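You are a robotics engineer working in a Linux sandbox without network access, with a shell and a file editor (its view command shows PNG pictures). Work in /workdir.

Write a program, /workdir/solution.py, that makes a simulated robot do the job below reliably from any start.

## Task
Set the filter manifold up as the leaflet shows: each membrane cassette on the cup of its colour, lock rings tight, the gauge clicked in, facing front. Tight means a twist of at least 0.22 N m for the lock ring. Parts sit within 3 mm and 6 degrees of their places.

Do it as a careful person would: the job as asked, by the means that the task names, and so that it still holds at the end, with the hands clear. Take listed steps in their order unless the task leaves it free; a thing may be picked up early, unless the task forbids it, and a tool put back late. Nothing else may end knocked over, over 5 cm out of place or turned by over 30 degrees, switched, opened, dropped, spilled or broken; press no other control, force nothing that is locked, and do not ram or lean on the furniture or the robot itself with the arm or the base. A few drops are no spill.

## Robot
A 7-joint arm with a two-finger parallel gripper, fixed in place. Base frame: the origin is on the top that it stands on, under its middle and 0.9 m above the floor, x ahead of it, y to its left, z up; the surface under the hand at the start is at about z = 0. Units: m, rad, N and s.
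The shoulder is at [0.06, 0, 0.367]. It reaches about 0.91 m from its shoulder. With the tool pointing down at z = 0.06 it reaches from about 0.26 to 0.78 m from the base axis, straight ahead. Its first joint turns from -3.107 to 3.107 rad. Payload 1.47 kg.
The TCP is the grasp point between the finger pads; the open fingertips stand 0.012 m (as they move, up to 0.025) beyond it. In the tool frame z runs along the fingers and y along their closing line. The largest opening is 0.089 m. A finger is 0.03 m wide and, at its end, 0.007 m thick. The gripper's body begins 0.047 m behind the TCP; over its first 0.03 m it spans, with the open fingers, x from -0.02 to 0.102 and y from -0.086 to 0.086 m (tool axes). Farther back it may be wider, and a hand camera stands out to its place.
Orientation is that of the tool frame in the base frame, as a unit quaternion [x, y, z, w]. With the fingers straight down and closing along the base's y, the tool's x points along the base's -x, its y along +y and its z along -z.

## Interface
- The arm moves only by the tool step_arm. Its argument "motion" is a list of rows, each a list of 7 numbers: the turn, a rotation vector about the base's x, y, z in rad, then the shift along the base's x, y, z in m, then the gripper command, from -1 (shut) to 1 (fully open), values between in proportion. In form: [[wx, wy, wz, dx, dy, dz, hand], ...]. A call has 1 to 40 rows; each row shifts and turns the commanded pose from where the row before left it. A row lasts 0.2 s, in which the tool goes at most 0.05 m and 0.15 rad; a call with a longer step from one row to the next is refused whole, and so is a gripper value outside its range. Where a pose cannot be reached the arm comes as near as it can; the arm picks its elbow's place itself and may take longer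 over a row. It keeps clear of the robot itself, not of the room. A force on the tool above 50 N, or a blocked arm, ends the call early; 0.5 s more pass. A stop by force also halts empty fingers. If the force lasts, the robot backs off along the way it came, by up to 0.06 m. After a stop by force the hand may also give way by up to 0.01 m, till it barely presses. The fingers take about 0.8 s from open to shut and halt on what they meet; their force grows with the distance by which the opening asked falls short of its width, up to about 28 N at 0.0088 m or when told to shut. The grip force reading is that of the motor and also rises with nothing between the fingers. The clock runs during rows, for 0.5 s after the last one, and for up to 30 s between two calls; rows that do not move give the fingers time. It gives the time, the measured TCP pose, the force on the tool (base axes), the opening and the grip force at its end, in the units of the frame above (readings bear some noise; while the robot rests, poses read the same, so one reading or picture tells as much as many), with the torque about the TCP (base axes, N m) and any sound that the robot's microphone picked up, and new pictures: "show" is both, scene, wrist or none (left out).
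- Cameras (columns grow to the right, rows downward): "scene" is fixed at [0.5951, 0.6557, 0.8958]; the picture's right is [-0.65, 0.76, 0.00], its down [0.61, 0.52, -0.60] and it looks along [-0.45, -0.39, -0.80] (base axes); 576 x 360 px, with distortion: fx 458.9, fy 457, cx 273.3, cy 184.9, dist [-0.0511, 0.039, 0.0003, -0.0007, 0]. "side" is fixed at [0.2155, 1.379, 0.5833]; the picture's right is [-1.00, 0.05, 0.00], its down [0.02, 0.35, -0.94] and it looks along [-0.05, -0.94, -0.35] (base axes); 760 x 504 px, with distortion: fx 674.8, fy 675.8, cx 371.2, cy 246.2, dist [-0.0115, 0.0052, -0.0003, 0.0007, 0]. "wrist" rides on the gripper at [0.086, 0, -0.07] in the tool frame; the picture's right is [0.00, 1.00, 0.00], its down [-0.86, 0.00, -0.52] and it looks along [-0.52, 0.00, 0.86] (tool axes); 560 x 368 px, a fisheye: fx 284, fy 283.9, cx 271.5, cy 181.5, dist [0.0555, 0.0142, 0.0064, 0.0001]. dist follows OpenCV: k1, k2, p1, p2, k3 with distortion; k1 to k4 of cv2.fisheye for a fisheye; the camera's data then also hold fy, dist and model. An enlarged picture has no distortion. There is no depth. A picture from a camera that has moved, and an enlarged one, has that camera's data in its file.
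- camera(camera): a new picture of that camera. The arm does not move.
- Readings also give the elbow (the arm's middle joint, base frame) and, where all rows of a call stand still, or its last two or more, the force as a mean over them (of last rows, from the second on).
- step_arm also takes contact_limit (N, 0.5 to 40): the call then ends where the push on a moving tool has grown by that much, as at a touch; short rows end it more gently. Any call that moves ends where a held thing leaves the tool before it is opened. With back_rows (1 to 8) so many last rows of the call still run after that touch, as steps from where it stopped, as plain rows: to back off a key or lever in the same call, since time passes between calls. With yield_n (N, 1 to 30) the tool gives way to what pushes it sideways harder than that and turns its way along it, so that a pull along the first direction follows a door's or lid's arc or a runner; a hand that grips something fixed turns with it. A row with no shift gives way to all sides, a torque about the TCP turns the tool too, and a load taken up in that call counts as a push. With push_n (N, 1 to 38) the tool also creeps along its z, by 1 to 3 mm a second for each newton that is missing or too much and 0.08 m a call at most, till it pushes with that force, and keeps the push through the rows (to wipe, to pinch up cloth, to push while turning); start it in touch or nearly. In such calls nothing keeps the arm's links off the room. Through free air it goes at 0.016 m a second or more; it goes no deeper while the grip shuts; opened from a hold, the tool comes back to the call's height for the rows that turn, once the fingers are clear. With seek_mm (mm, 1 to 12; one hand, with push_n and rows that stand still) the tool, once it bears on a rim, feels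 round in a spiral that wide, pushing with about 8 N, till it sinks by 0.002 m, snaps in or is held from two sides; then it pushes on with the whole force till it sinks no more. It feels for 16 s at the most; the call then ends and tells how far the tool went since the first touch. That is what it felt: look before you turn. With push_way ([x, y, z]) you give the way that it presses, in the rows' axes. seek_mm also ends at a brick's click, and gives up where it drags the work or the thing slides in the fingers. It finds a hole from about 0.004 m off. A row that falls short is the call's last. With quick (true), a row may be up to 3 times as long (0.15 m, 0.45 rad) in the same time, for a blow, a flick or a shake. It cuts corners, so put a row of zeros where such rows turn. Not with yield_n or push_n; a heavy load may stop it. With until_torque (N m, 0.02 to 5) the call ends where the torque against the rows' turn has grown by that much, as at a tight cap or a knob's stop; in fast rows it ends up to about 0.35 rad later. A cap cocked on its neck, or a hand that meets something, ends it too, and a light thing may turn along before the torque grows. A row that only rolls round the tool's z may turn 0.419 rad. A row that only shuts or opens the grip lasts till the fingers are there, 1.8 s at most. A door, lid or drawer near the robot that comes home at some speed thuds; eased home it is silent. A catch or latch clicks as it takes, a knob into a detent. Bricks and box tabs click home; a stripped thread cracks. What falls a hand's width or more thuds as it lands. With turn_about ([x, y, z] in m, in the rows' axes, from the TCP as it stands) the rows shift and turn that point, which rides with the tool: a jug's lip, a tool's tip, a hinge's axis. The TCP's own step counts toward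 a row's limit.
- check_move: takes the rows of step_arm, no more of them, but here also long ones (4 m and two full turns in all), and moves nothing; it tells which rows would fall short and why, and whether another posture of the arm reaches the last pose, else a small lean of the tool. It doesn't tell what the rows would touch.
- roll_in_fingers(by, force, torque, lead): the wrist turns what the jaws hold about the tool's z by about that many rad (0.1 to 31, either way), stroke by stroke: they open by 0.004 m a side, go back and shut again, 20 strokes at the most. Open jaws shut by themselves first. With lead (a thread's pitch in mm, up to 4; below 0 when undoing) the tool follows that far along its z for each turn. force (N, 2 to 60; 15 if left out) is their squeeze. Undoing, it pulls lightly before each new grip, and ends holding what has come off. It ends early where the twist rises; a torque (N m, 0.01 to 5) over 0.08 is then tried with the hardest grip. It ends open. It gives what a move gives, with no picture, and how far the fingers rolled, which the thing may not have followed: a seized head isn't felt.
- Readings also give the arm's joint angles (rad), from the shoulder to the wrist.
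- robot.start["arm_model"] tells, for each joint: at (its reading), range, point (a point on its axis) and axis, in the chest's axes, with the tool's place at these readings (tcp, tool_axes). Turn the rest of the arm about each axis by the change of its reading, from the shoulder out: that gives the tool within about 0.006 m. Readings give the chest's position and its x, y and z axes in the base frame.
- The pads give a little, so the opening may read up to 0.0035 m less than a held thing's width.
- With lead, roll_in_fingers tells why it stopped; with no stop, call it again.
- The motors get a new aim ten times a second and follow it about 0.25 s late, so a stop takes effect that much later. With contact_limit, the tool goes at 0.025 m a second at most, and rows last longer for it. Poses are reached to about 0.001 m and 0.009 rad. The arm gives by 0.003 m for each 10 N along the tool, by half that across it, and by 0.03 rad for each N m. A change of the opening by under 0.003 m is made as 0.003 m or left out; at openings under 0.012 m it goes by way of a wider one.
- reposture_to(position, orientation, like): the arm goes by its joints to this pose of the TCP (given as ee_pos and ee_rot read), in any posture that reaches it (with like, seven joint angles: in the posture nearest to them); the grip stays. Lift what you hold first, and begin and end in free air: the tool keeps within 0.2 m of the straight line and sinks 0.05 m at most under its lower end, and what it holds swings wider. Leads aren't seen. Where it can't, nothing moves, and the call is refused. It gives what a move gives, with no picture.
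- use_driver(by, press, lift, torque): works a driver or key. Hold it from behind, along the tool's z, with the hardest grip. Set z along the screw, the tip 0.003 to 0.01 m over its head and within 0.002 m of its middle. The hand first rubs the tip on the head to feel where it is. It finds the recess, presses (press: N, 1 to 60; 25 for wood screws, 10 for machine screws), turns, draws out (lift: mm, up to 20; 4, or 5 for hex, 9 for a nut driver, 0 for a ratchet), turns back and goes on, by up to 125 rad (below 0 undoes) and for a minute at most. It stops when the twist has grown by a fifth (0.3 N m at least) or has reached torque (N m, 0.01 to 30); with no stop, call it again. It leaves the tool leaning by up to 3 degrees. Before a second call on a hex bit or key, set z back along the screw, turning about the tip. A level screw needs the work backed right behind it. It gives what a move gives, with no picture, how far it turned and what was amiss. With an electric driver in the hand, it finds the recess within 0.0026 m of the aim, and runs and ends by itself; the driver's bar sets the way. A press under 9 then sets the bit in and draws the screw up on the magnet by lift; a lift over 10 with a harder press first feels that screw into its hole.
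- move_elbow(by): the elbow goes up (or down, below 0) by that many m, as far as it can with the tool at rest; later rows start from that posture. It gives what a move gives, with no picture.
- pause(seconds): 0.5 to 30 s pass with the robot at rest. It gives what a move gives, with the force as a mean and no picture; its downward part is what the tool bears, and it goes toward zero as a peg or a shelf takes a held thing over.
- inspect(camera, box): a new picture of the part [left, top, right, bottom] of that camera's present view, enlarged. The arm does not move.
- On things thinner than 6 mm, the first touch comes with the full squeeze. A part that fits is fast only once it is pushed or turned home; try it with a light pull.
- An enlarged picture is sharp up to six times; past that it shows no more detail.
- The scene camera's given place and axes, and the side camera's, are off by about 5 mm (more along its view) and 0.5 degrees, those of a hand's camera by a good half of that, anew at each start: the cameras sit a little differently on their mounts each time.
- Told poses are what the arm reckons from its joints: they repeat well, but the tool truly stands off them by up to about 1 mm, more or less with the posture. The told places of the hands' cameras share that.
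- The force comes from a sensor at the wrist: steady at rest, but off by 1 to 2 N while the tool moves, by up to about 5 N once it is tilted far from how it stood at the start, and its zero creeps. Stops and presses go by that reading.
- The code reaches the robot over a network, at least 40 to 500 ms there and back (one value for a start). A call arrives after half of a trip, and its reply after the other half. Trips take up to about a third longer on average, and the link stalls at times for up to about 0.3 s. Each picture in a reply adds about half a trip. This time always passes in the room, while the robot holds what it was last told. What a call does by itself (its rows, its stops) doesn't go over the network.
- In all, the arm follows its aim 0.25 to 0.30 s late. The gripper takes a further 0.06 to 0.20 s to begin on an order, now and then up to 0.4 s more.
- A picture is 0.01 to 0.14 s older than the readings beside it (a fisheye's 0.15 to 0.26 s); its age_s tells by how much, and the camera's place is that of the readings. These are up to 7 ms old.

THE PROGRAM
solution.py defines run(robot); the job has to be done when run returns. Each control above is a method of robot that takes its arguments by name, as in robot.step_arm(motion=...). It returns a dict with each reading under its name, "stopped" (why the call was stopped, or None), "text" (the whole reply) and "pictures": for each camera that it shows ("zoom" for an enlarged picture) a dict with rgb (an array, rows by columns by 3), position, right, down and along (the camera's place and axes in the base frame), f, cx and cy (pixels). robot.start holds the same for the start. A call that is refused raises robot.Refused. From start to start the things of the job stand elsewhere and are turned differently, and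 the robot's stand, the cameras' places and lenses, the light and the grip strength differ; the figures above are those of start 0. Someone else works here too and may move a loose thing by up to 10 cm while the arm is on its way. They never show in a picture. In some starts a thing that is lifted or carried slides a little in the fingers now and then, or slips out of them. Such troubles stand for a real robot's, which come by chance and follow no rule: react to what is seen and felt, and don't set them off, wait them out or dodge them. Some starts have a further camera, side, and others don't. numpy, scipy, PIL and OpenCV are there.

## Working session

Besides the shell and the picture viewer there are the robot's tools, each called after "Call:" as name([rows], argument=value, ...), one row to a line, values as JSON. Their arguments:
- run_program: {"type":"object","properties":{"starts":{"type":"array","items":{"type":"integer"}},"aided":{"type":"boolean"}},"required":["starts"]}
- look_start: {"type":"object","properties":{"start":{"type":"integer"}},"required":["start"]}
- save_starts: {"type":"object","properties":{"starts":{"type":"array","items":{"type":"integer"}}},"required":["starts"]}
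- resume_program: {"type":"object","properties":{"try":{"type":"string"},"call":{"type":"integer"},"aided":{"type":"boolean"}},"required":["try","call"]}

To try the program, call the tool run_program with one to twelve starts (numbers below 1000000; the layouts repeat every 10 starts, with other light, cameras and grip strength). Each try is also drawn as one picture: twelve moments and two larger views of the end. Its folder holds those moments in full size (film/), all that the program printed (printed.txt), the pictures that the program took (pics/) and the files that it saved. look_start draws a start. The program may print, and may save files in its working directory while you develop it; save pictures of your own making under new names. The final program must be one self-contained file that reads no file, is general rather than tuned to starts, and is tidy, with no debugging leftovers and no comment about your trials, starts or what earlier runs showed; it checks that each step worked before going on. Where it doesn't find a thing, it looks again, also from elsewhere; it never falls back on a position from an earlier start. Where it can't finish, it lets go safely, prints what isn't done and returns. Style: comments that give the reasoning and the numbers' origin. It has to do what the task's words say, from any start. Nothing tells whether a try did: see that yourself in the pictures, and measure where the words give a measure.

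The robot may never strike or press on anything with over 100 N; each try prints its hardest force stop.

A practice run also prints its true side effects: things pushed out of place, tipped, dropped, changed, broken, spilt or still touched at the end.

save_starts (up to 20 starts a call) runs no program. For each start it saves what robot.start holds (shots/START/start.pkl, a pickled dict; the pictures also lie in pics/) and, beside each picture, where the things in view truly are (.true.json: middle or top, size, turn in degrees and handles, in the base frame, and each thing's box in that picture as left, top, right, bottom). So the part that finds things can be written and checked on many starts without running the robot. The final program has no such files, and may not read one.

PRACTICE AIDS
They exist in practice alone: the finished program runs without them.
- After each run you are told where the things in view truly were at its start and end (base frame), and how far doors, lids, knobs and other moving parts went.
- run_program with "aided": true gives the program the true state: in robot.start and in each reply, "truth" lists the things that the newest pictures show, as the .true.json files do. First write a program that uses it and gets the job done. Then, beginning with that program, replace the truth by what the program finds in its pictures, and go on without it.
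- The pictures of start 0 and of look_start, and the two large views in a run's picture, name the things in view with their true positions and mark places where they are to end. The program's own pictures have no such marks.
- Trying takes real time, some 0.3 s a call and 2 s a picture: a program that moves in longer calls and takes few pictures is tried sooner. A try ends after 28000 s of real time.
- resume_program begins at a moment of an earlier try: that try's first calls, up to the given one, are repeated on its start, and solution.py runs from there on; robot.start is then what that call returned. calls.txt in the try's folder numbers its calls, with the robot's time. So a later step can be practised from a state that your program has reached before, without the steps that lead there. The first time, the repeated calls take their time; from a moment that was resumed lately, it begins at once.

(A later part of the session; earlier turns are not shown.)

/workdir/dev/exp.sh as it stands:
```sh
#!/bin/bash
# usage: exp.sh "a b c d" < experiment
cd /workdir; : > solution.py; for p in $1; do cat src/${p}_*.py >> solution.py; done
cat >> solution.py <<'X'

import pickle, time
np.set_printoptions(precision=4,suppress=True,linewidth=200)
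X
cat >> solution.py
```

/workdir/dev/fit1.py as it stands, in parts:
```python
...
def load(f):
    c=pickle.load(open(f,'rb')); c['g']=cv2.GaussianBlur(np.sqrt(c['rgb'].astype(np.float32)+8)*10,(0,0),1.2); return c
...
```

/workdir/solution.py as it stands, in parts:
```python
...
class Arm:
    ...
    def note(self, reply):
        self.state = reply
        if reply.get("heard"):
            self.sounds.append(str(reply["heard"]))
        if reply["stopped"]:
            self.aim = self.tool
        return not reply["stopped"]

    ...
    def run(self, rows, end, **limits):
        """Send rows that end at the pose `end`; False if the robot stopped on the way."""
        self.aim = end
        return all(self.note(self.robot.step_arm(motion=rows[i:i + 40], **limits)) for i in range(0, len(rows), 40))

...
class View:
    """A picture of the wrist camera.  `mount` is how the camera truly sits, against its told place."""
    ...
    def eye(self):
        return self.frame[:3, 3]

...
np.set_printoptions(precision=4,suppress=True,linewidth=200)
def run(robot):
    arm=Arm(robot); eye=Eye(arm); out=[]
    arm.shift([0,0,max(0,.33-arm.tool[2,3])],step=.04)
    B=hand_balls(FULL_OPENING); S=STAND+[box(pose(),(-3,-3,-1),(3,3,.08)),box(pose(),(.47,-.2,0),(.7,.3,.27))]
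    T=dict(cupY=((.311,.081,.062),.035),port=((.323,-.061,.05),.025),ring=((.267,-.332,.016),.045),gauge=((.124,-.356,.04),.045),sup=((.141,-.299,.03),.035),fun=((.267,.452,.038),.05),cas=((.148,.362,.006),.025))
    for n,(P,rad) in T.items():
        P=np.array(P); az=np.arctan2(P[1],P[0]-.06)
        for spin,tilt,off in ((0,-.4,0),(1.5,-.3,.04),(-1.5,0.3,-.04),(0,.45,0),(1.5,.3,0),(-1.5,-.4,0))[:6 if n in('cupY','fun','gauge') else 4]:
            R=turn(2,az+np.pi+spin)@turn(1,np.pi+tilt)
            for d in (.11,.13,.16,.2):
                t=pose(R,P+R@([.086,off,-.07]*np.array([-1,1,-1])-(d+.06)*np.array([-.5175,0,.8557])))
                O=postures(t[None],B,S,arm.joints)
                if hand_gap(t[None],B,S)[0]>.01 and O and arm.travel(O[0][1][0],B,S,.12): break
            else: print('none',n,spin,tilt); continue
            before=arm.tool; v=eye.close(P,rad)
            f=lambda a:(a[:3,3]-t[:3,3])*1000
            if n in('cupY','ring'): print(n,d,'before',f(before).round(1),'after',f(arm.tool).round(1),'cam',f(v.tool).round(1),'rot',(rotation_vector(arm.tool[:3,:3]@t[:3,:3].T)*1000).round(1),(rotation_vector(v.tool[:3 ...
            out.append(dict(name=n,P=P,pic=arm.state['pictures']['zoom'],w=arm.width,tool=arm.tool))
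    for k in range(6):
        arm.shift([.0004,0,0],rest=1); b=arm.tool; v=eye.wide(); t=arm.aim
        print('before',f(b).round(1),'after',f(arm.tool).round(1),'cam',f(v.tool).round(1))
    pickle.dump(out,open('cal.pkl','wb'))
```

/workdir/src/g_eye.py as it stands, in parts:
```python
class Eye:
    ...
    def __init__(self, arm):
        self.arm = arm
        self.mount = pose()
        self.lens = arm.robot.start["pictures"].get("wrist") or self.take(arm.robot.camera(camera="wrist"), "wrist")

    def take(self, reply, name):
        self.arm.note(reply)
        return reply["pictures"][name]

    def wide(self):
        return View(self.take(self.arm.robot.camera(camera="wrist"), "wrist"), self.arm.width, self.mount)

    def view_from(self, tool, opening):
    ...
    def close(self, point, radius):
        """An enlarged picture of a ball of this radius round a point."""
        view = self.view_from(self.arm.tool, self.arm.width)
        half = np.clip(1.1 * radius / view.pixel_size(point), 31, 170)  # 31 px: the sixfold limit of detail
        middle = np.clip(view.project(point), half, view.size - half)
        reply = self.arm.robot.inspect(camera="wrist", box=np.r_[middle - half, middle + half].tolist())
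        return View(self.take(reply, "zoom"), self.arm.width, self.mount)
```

```bash
cd /workdir; python3 - <<'E'
s=open('src/g_eye.py').read()
s=s.replace('''        self.lens = arm.robot.start["pictures"].get("wrist") or self.take(arm.robot.camera(camera="wrist"), "wrist")

    def take(self, reply, name):
        self.arm.note(reply)
        return reply["pictures"][name]

    def wide(self):
        return View(self.take(self.arm.robot.camera(camera="wrist"), "wrist"), self.arm.width, self.mount)
''','''        self.lens = arm.robot.camera(camera="wrist")["pictures"]["wrist"]

    def wide(self):
        return View(self.arm.robot.camera(camera="wrist")["pictures"]["wrist"], self.arm.width, self.mount)
''').replace('self.take(reply, "zoom")','reply["pictures"]["zoom"]')
open('src/g_eye.py','w').write(s)
s=open('solution.py').read(); r=s[s.index('def run(robot)'):]
r=r.replace("before=arm.tool; v=eye.close(P,rad)","before=arm.tool; v=eye.close(P,rad); arm.note(robot.pause(seconds=.5))").replace("pic=arm.state['pictures']['zoom']","pic=dict(rgb=v.rgb,right=v.told[:3,0],down=v.told[:3,1],along=v.told[:3,2],position=v.told[:3,3],f=v.focal[0],cx=v.centre[0],cy=v.centre[1])").replace("v=eye.wide(); t","v=eye.wide(); arm.note(robot.pause(seconds=.5)); t")
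open('dev/r.py','w').write(r)
E
dev/exp.sh "a b c d e f g" < dev/r.py
```

```text
(no output)
```

Call:
run_program(starts=[3])

```text
start 3: the program ran to its end; ended at 211 s after 145 calls; force stops 1, the hardest at 50 N; side effects: none; picture: runs/023_start3/film.png
truly, at the start (base frame, m): filter manifold middle [0.309, 0.091, 0.038], turned -85.0 degrees; filter support middle [0.175, -0.184, 0.023], turned -106.0 degrees; blue membrane cassette middle [0.148, 0.362, 0.006], turned -110.0 degrees; filter funnel middle [0.273, 0.3, 0.038], turned -94.0 degrees; filter support middle [0.158, -0.241, 0.023], turned -106.0 degrees; yellow membrane cassette middle [0.051, 0.405, 0.006], turned -100.0 degrees; filter funnel middle [0.373, 0.315, 0.038], turned -105.0 degrees; filter support middle [0.141, -0.299, 0.023], turned -106.0 degrees; red membrane cassette middle [0.171, 0.256, 0.006], turned -65.0 degrees; filter funnel middle [0.267, 0.452, 0.038], turned -69.0 degrees; lock ring middle [0.333, -0.139, 0.016], turned -94.0 degrees; lock ring middle [0.294, -0.222, 0.016], turned -102.0 degrees; lock ring middle [0.267, -0.332, 0.016], turned -61.0 degrees; vacuum gauge middle [0.124, -0.356, 0.04], turned -106.0 degrees; filter manifold leaflet middle [0.541, 0.046, 0.133], turned -76.0 degrees; stem holder middle [0.149, -0.27, 0.01], turned -106.0 degrees
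truly, at the end (base frame, m): filter manifold middle [0.309, 0.091, 0.038], turned -85.0 degrees; filter support middle [0.175, -0.184, 0.023], turned -106.0 degrees; blue membrane cassette middle [0.148, 0.362, 0.006], turned -110.0 degrees; filter funnel middle [0.273, 0.3, 0.038], turned -94.0 degrees; filter support middle [0.158, -0.241, 0.023], turned -106.0 degrees; yellow membrane cassette middle [0.051, 0.405, 0.006], turned -100.0 degrees; filter funnel middle [0.373, 0.315, 0.038], turned -105.0 degrees; filter support middle [0.141, -0.299, 0.023], turned -106.0 degrees; red membrane cassette middle [0.171, 0.256, 0.006], turned -65.0 degrees; filter funnel middle [0.267, 0.452, 0.038], turned -69.0 degrees; lock ring middle [0.333, -0.139, 0.016], turned -94.0 degrees; lock ring middle [0.294, -0.222, 0.016], turned -102.0 degrees; lock ring middle [0.267, -0.332, 0.016], turned -61.0 degrees; vacuum gauge middle [0.124, -0.356, 0.04], turned -106.0 degrees; ball pot middle [0.207, 0.632, 0.018], turned -82.0 degrees; lock nut middle [0.31, 0.68, 0.011], turned -90.0 degrees
none cupY 0 -0.4
cupY 0.11 before [-0.2 -0.1 -0. ] after [-0.2 -0.1  0.2] cam [ 0.7 -0.4 -0.5] rot [ 0.  -1.1 -1.9] [ 0.8 -0.2 -1.1]
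cupY 0.11 before [ 0.   0.1 -0.2] after [0.2 0.1 0.2] cam [ 1.  -0.7 -0.2] rot [ 1.2 -3.7  0.6] [-0.3 -1.6  0.1]
cupY 0.11 before [-0.1  0.1 -0.2] after [-0.2  0.1 -0.1] cam [ 0.9 -0.6 -0.4] rot [ 0.7  0.9 -0.9] [-0.4  2.5 -1.5]
cupY 0.11 before [ 0.1 -0.2 -1. ] after [0.1 0.1 0.1] cam [ 0.7 -0.1 -0.3] rot [1.5 2.  2.6] [3.7 3.6 4.3]
cupY 0.11 before [0.  0.1 0.4] after [-0.3  0.1  0.2] cam [ 0.8 -0.7 -0.3] rot [0.3 0.7 0.6] [0.3 1.  0.5]
none port 0 -0.4
none port 1.5 -0.3
none port 0 0.45
none ring 0 -0.4
none ring 1.5 -0.3
ring 0.13 before [ 0.5  0.2 -0.4] after [ 0.3  0.1 -0.2] cam [ 0.7 -0.6 -0.6] rot [-2.3  1.2 -0.6] [-1.   3.6  1. ]
ring 0.16 before [ 0.2 -0.4 -0.2] after [-0.1 -0.3 -0.1] cam [ 0.8 -0.9 -0.3] rot [ 3.7 -1.5  3.2] [ 4.4 -1.2  3. ]
none fun 0 -0.4
none fun 1.5 -0.3
before [-0.2 -0.1 -0.4] after [-0.2 -0.2 -0.4] cam [ 0.5 -0.3 -0.8]
before [-0.6 -0.1 -0.4] after [-0.6 -0.2 -0.4] cam [ 0.1 -0.3 -0.8]
before [-0.1 -0.5 -0.6] after [-0.2 -0.4 -0.6] cam [ 0.8 -0.6 -0.8]
before [-0.6 -0.4 -0.6] after [-0.6 -0.4 -0.6] cam [ 0.3 -0.6 -0.8]
before [-1.  -0.4 -0.6] after [-1.  -0.4 -0.6] cam [ 0.  -0.6 -0.8]
before [-0.1  0.3 -0.6] after [-0.1  0.3 -0.6] cam [ 0.9 -0.2 -0.8]
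```

```bash
cd /workdir; grep -n -i -E "stop|force" runs/023_start3/calls.txt | head; sed -n 1,400p runs/023_start3/calls.txt | awk '{printf "%s:%s:%s ", $1,$2,substr($4,1,4)}'; python3 - <<'E'
import pickle,numpy as np
np.set_printoptions(precision=3,suppress=True)
for o in pickle.load(open('/workdir/runs/023_start3/cal.pkl','rb')): print(o['name'],o['tool'][:3,3],end='; ')
E
```

```text
1:0.1:came 2:1.4:step 3:3.4:repo 4:6.1:repo 5:8.7:repo 6:10.4:repo 7:11.8:repo 8:12.0:insp 9:13.3:paus 10:17.5:repo 11:18.7:repo 12:18.9:insp 13:20.2:paus 14:22.4:repo 15:24.4:repo 16:25.9:repo 17:26.1:insp 18:27.4:paus 19:29.2:repo 20:31.1:repo 21:34.6:repo 22:38.0:repo 23:39.6:repo 24:39.8:insp 25:41.1:paus 26:42.3:repo 27:46.4:repo 28:46.6:insp 29:47.9:paus 30:49.5:repo 31:52.0:repo 32:52.2:insp 33:53.5:paus 34:56.8:repo 35:58.4:repo 36:58.6:insp 37:60.0:paus 38:63.4:repo 39:64.7:repo 40:64.9:insp 41:66.2:paus 42:67.7:repo 43:69.2:repo 44:70.8:repo 45:71.0:insp 46:72.3:paus 47:73.4:repo 48:75.3:repo 49:75.5:insp 50:76.8:paus 51:81.2:repo 52:82.3:repo 53:82.5:insp 54:83.8:paus 55:85.0:repo 56:88.3:repo 57:89.6:repo 58:89.8:insp 59:91.2:paus 60:93.3:repo 61:95.5:repo 62:97.3:repo 63:97.5:insp 64:98.8:paus 65:100.1:repo 66:104.2:repo 67:104.4:insp 68:105.7:paus 69:106.9:repo 70:108.8:repo 71:109.0:insp 72:110.3:paus 73:112.4:repo 74:115.1:repo 75:115.3:insp 76:116.6:paus 77:120.9:repo 78:122.1:repo 79:122.3:insp 80:123.7:paus 81:125.0:repo 82:127.0:repo 83:129.0:repo 84:131.1:repo 85:131.3:insp 86:132.6:paus 87:134.8:repo 88:136.7:repo 89:138.6:repo 90:139.7:repo 91:141.2:repo 92:142.5:repo 93:143.7:repo 94:144.9:repo 95:146.1:repo 96:149.2:repo 97:151.6:repo 98:151.8:insp 99:153.1:paus 100:156.4:repo 101:157.7:repo 102:157.9:insp 103:159.3:paus 104:160.5:repo 105:163.7:repo 106:163.9:insp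 107:165.2:paus 108:166.5:repo 109:170.5:repo 110:170.7:insp 111:172.0:paus 112:173.2:repo 113:175.2:repo 114:175.4:insp 115:176.7:paus 116:178.6:repo 117:179.8:repo 118:180.0:insp 119:181.3:paus 120:185.5:repo 121:186.6:repo 122:186.8:insp 123:188.1:paus 124:191.5:repo 125:193.0:repo 126:193.2:insp 127:194.6:paus 128:195.8:step 129:196.0:came 130:197.3:paus 131:198.5:step 132:198.7:came 133:200.0:paus 134:201.2:step 135:201.4:came 136:202.7:paus 137:203.9:step 138:204.1:came 139:205.4:paus 140:206.6:step 141:206.8:came 142:208.2:paus 143:209.4:step 144:209.7:came 145:211.0:paus cupY [0.344 0.114 0.134]; cupY [0.341 0.115 0.135]; cupY [0.281 0.072 0.131]; cupY [0.316 0.061 0.135]; cupY [0.322 0.052 0.131]; port [ 0.364 -0.051  0.143]; ring [ 0.303 -0.355  0.108]; ring [ 0.253 -0.31   0.135]; gauge [ 0.133 -0.403  0.121]; gauge [ 0.152 -0.393  0.111]; gauge [ 0.154 -0.39   0.113]; gauge [ 0.119 -0.327  0.129]; gauge [ 0.104 -0.358  0.113]; gauge [ 0.079 -0.368  0.121]; sup [ 0.154 -0.345  0.11 ]; sup [ 0.187 -0.331  0.115]; sup [ 0.168 -0.332  0.123]; sup [ 0.134 -0.271  0.119]; fun [0.262 0.496 0.11 ]; fun [0.255 0.425 0.127]; fun [0.284 0.442 0.111]; fun [0.311 0.435 0.118]; cas [0.173 0.463 0.128]; cas [0.102 0.418 0.111]; cas [0.147 0.403 0.127]; cas [0.142 0.336 0.124]; 
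```

View /workdir/runs/023_start3/film.png

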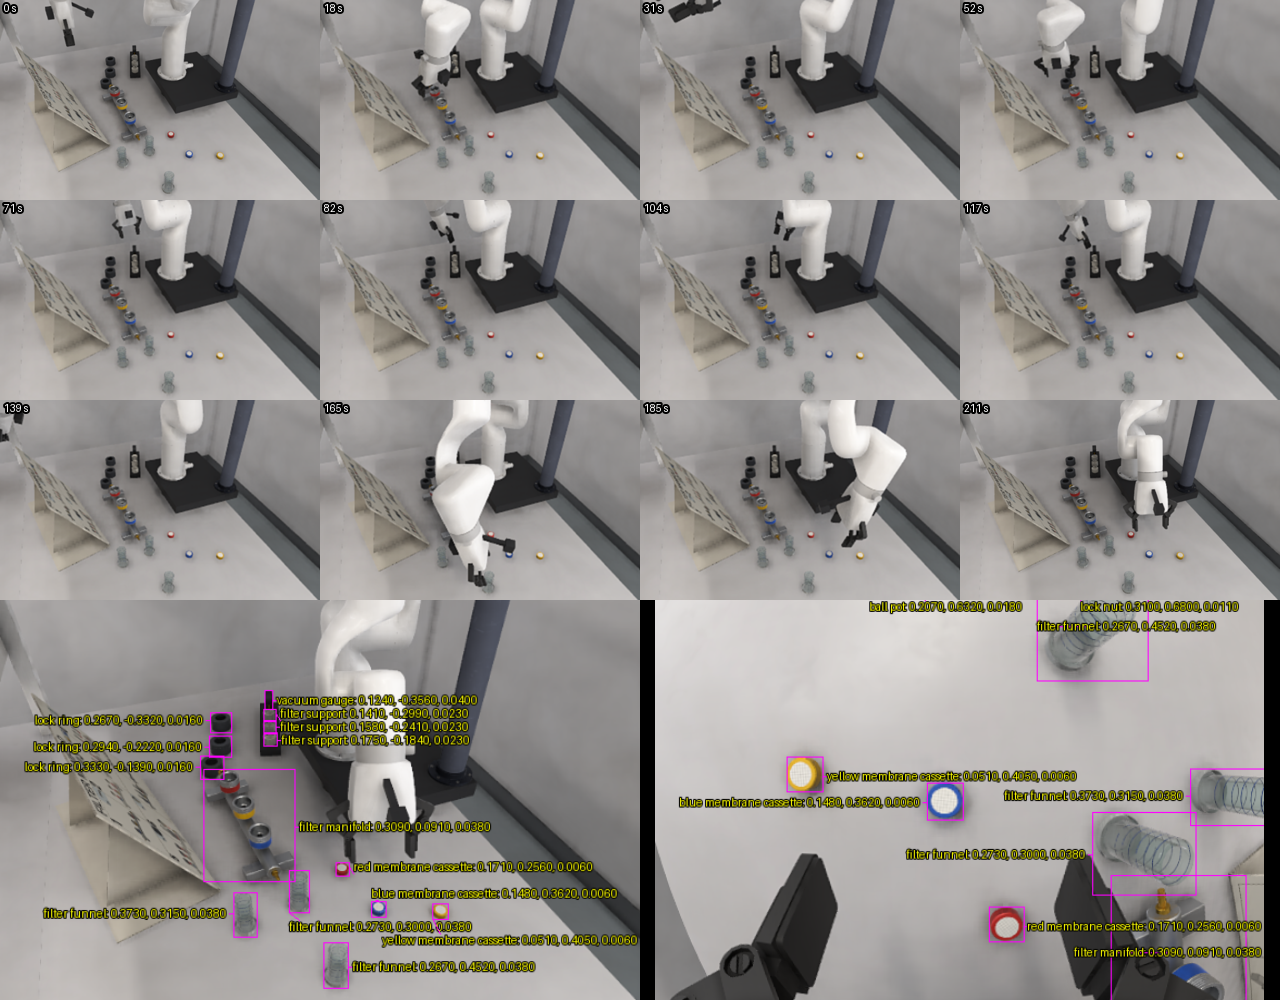

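```bash
cd /workdir && ls -la . src dev && wc -l src/*
```

```text
.:
total 76
drwxr-xr-x  8 agent agent  4096 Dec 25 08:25 .
drwxr-xr-x 22 root  root   4096 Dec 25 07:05 ..
drwxr-xr-x  2 agent agent  4096 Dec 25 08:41 dev
drwxr-xr-x  2 agent agent  4096 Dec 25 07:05 pics
drwxr-xr-x 32 agent agent  4096 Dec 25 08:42 runs
drwxr-xr-x 22 agent agent  4096 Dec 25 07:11 shots
-rw-r--r--  1 agent agent 37195 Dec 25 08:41 solution.py
drwxr-xr-x  2 agent agent  4096 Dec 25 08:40 src
drwxr-xr-x  3 agent agent  4096 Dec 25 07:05 start0

dev:
total 15888
drwxr-xr-x 2 agent agent    4096 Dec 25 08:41 .
drwxr-xr-x 8 agent agent    4096 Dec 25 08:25 ..
-rw-r--r-- 1 agent agent     437 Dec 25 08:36 L.py
-rw-r--r-- 1 agent agent    2411 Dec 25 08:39 cal.py
-rw-r--r-- 1 agent agent     812 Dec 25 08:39 env.py
-rwxr-xr-x 1 agent agent     264 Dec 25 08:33 exp.sh
-rw-r--r-- 1 agent agent    2763 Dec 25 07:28 fit1.py
-rw-r--r-- 1 agent agent    1428 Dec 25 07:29 fit2.py
-rw-r--r-- 1 agent agent     336 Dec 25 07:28 he3.npy
-rw-r--r-- 1 agent agent    1134 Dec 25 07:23 k0.py
-rw-r--r-- 1 agent agent    2009 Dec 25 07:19 lib0.py
-rw-r--r-- 1 agent agent    4565 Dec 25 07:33 lib1.py
-rw-r--r-- 1 agent agent 2946568 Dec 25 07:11 m_scene.png
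-rw-r--r-- 1 agent agent 5079678 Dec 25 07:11 m_side.png
-rw-r--r-- 1 agent agent 2959671 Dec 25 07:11 m_wrist.png
-rw-r--r-- 1 agent agent     240 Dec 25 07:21 meas.py
-rw-r--r-- 1 agent agent     693 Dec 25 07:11 mont.py
-rw-r--r-- 1 agent agent    1922 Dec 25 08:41 r.py
-rw-r--r-- 1 agent agent     210 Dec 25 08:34 sv.py
-rw-r--r-- 1 agent agent     891 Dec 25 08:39 t.py
-rw-r--r-- 1 agent agent     581 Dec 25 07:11 truths.py
-rw-r--r-- 1 agent agent 1939886 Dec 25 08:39 v.png
-rw-r--r-- 1 agent agent     480 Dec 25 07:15 v.py
-rw-r--r-- 1 agent agent 1284575 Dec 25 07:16 v1.png
-rw-r--r-- 1 agent agent 1964407 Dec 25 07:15 v2.png

src:
total 64
drwxr-xr-x 2 agent agent  4096 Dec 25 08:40 .
drwxr-xr-x 8 agent agent  4096 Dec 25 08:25 ..
-rw-r--r-- 1 agent agent  2258 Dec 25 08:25 a_head.py
-rw-r--r-- 1 agent agent  4231 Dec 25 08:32 b_kin.py
-rw-r--r-- 1 agent agent  9259 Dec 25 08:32 c_body.py
-rw-r--r-- 1 agent agent  4121 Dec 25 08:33 d_arm.py
-rw-r--r-- 1 agent agent 12490 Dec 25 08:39 e_see.py
-rw-r--r-- 1 agent agent  1653 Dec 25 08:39 f_parts.py
-rw-r--r-- 1 agent agent  1179 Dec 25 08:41 g_eye.py
   73 src/a_head.py
   75 src/b_kin.py
  183 src/c_body.py
   99 src/d_arm.py
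  242 src/e_see.py
   18 src/f_parts.py
   25 src/g_eye.py
  715 total
```

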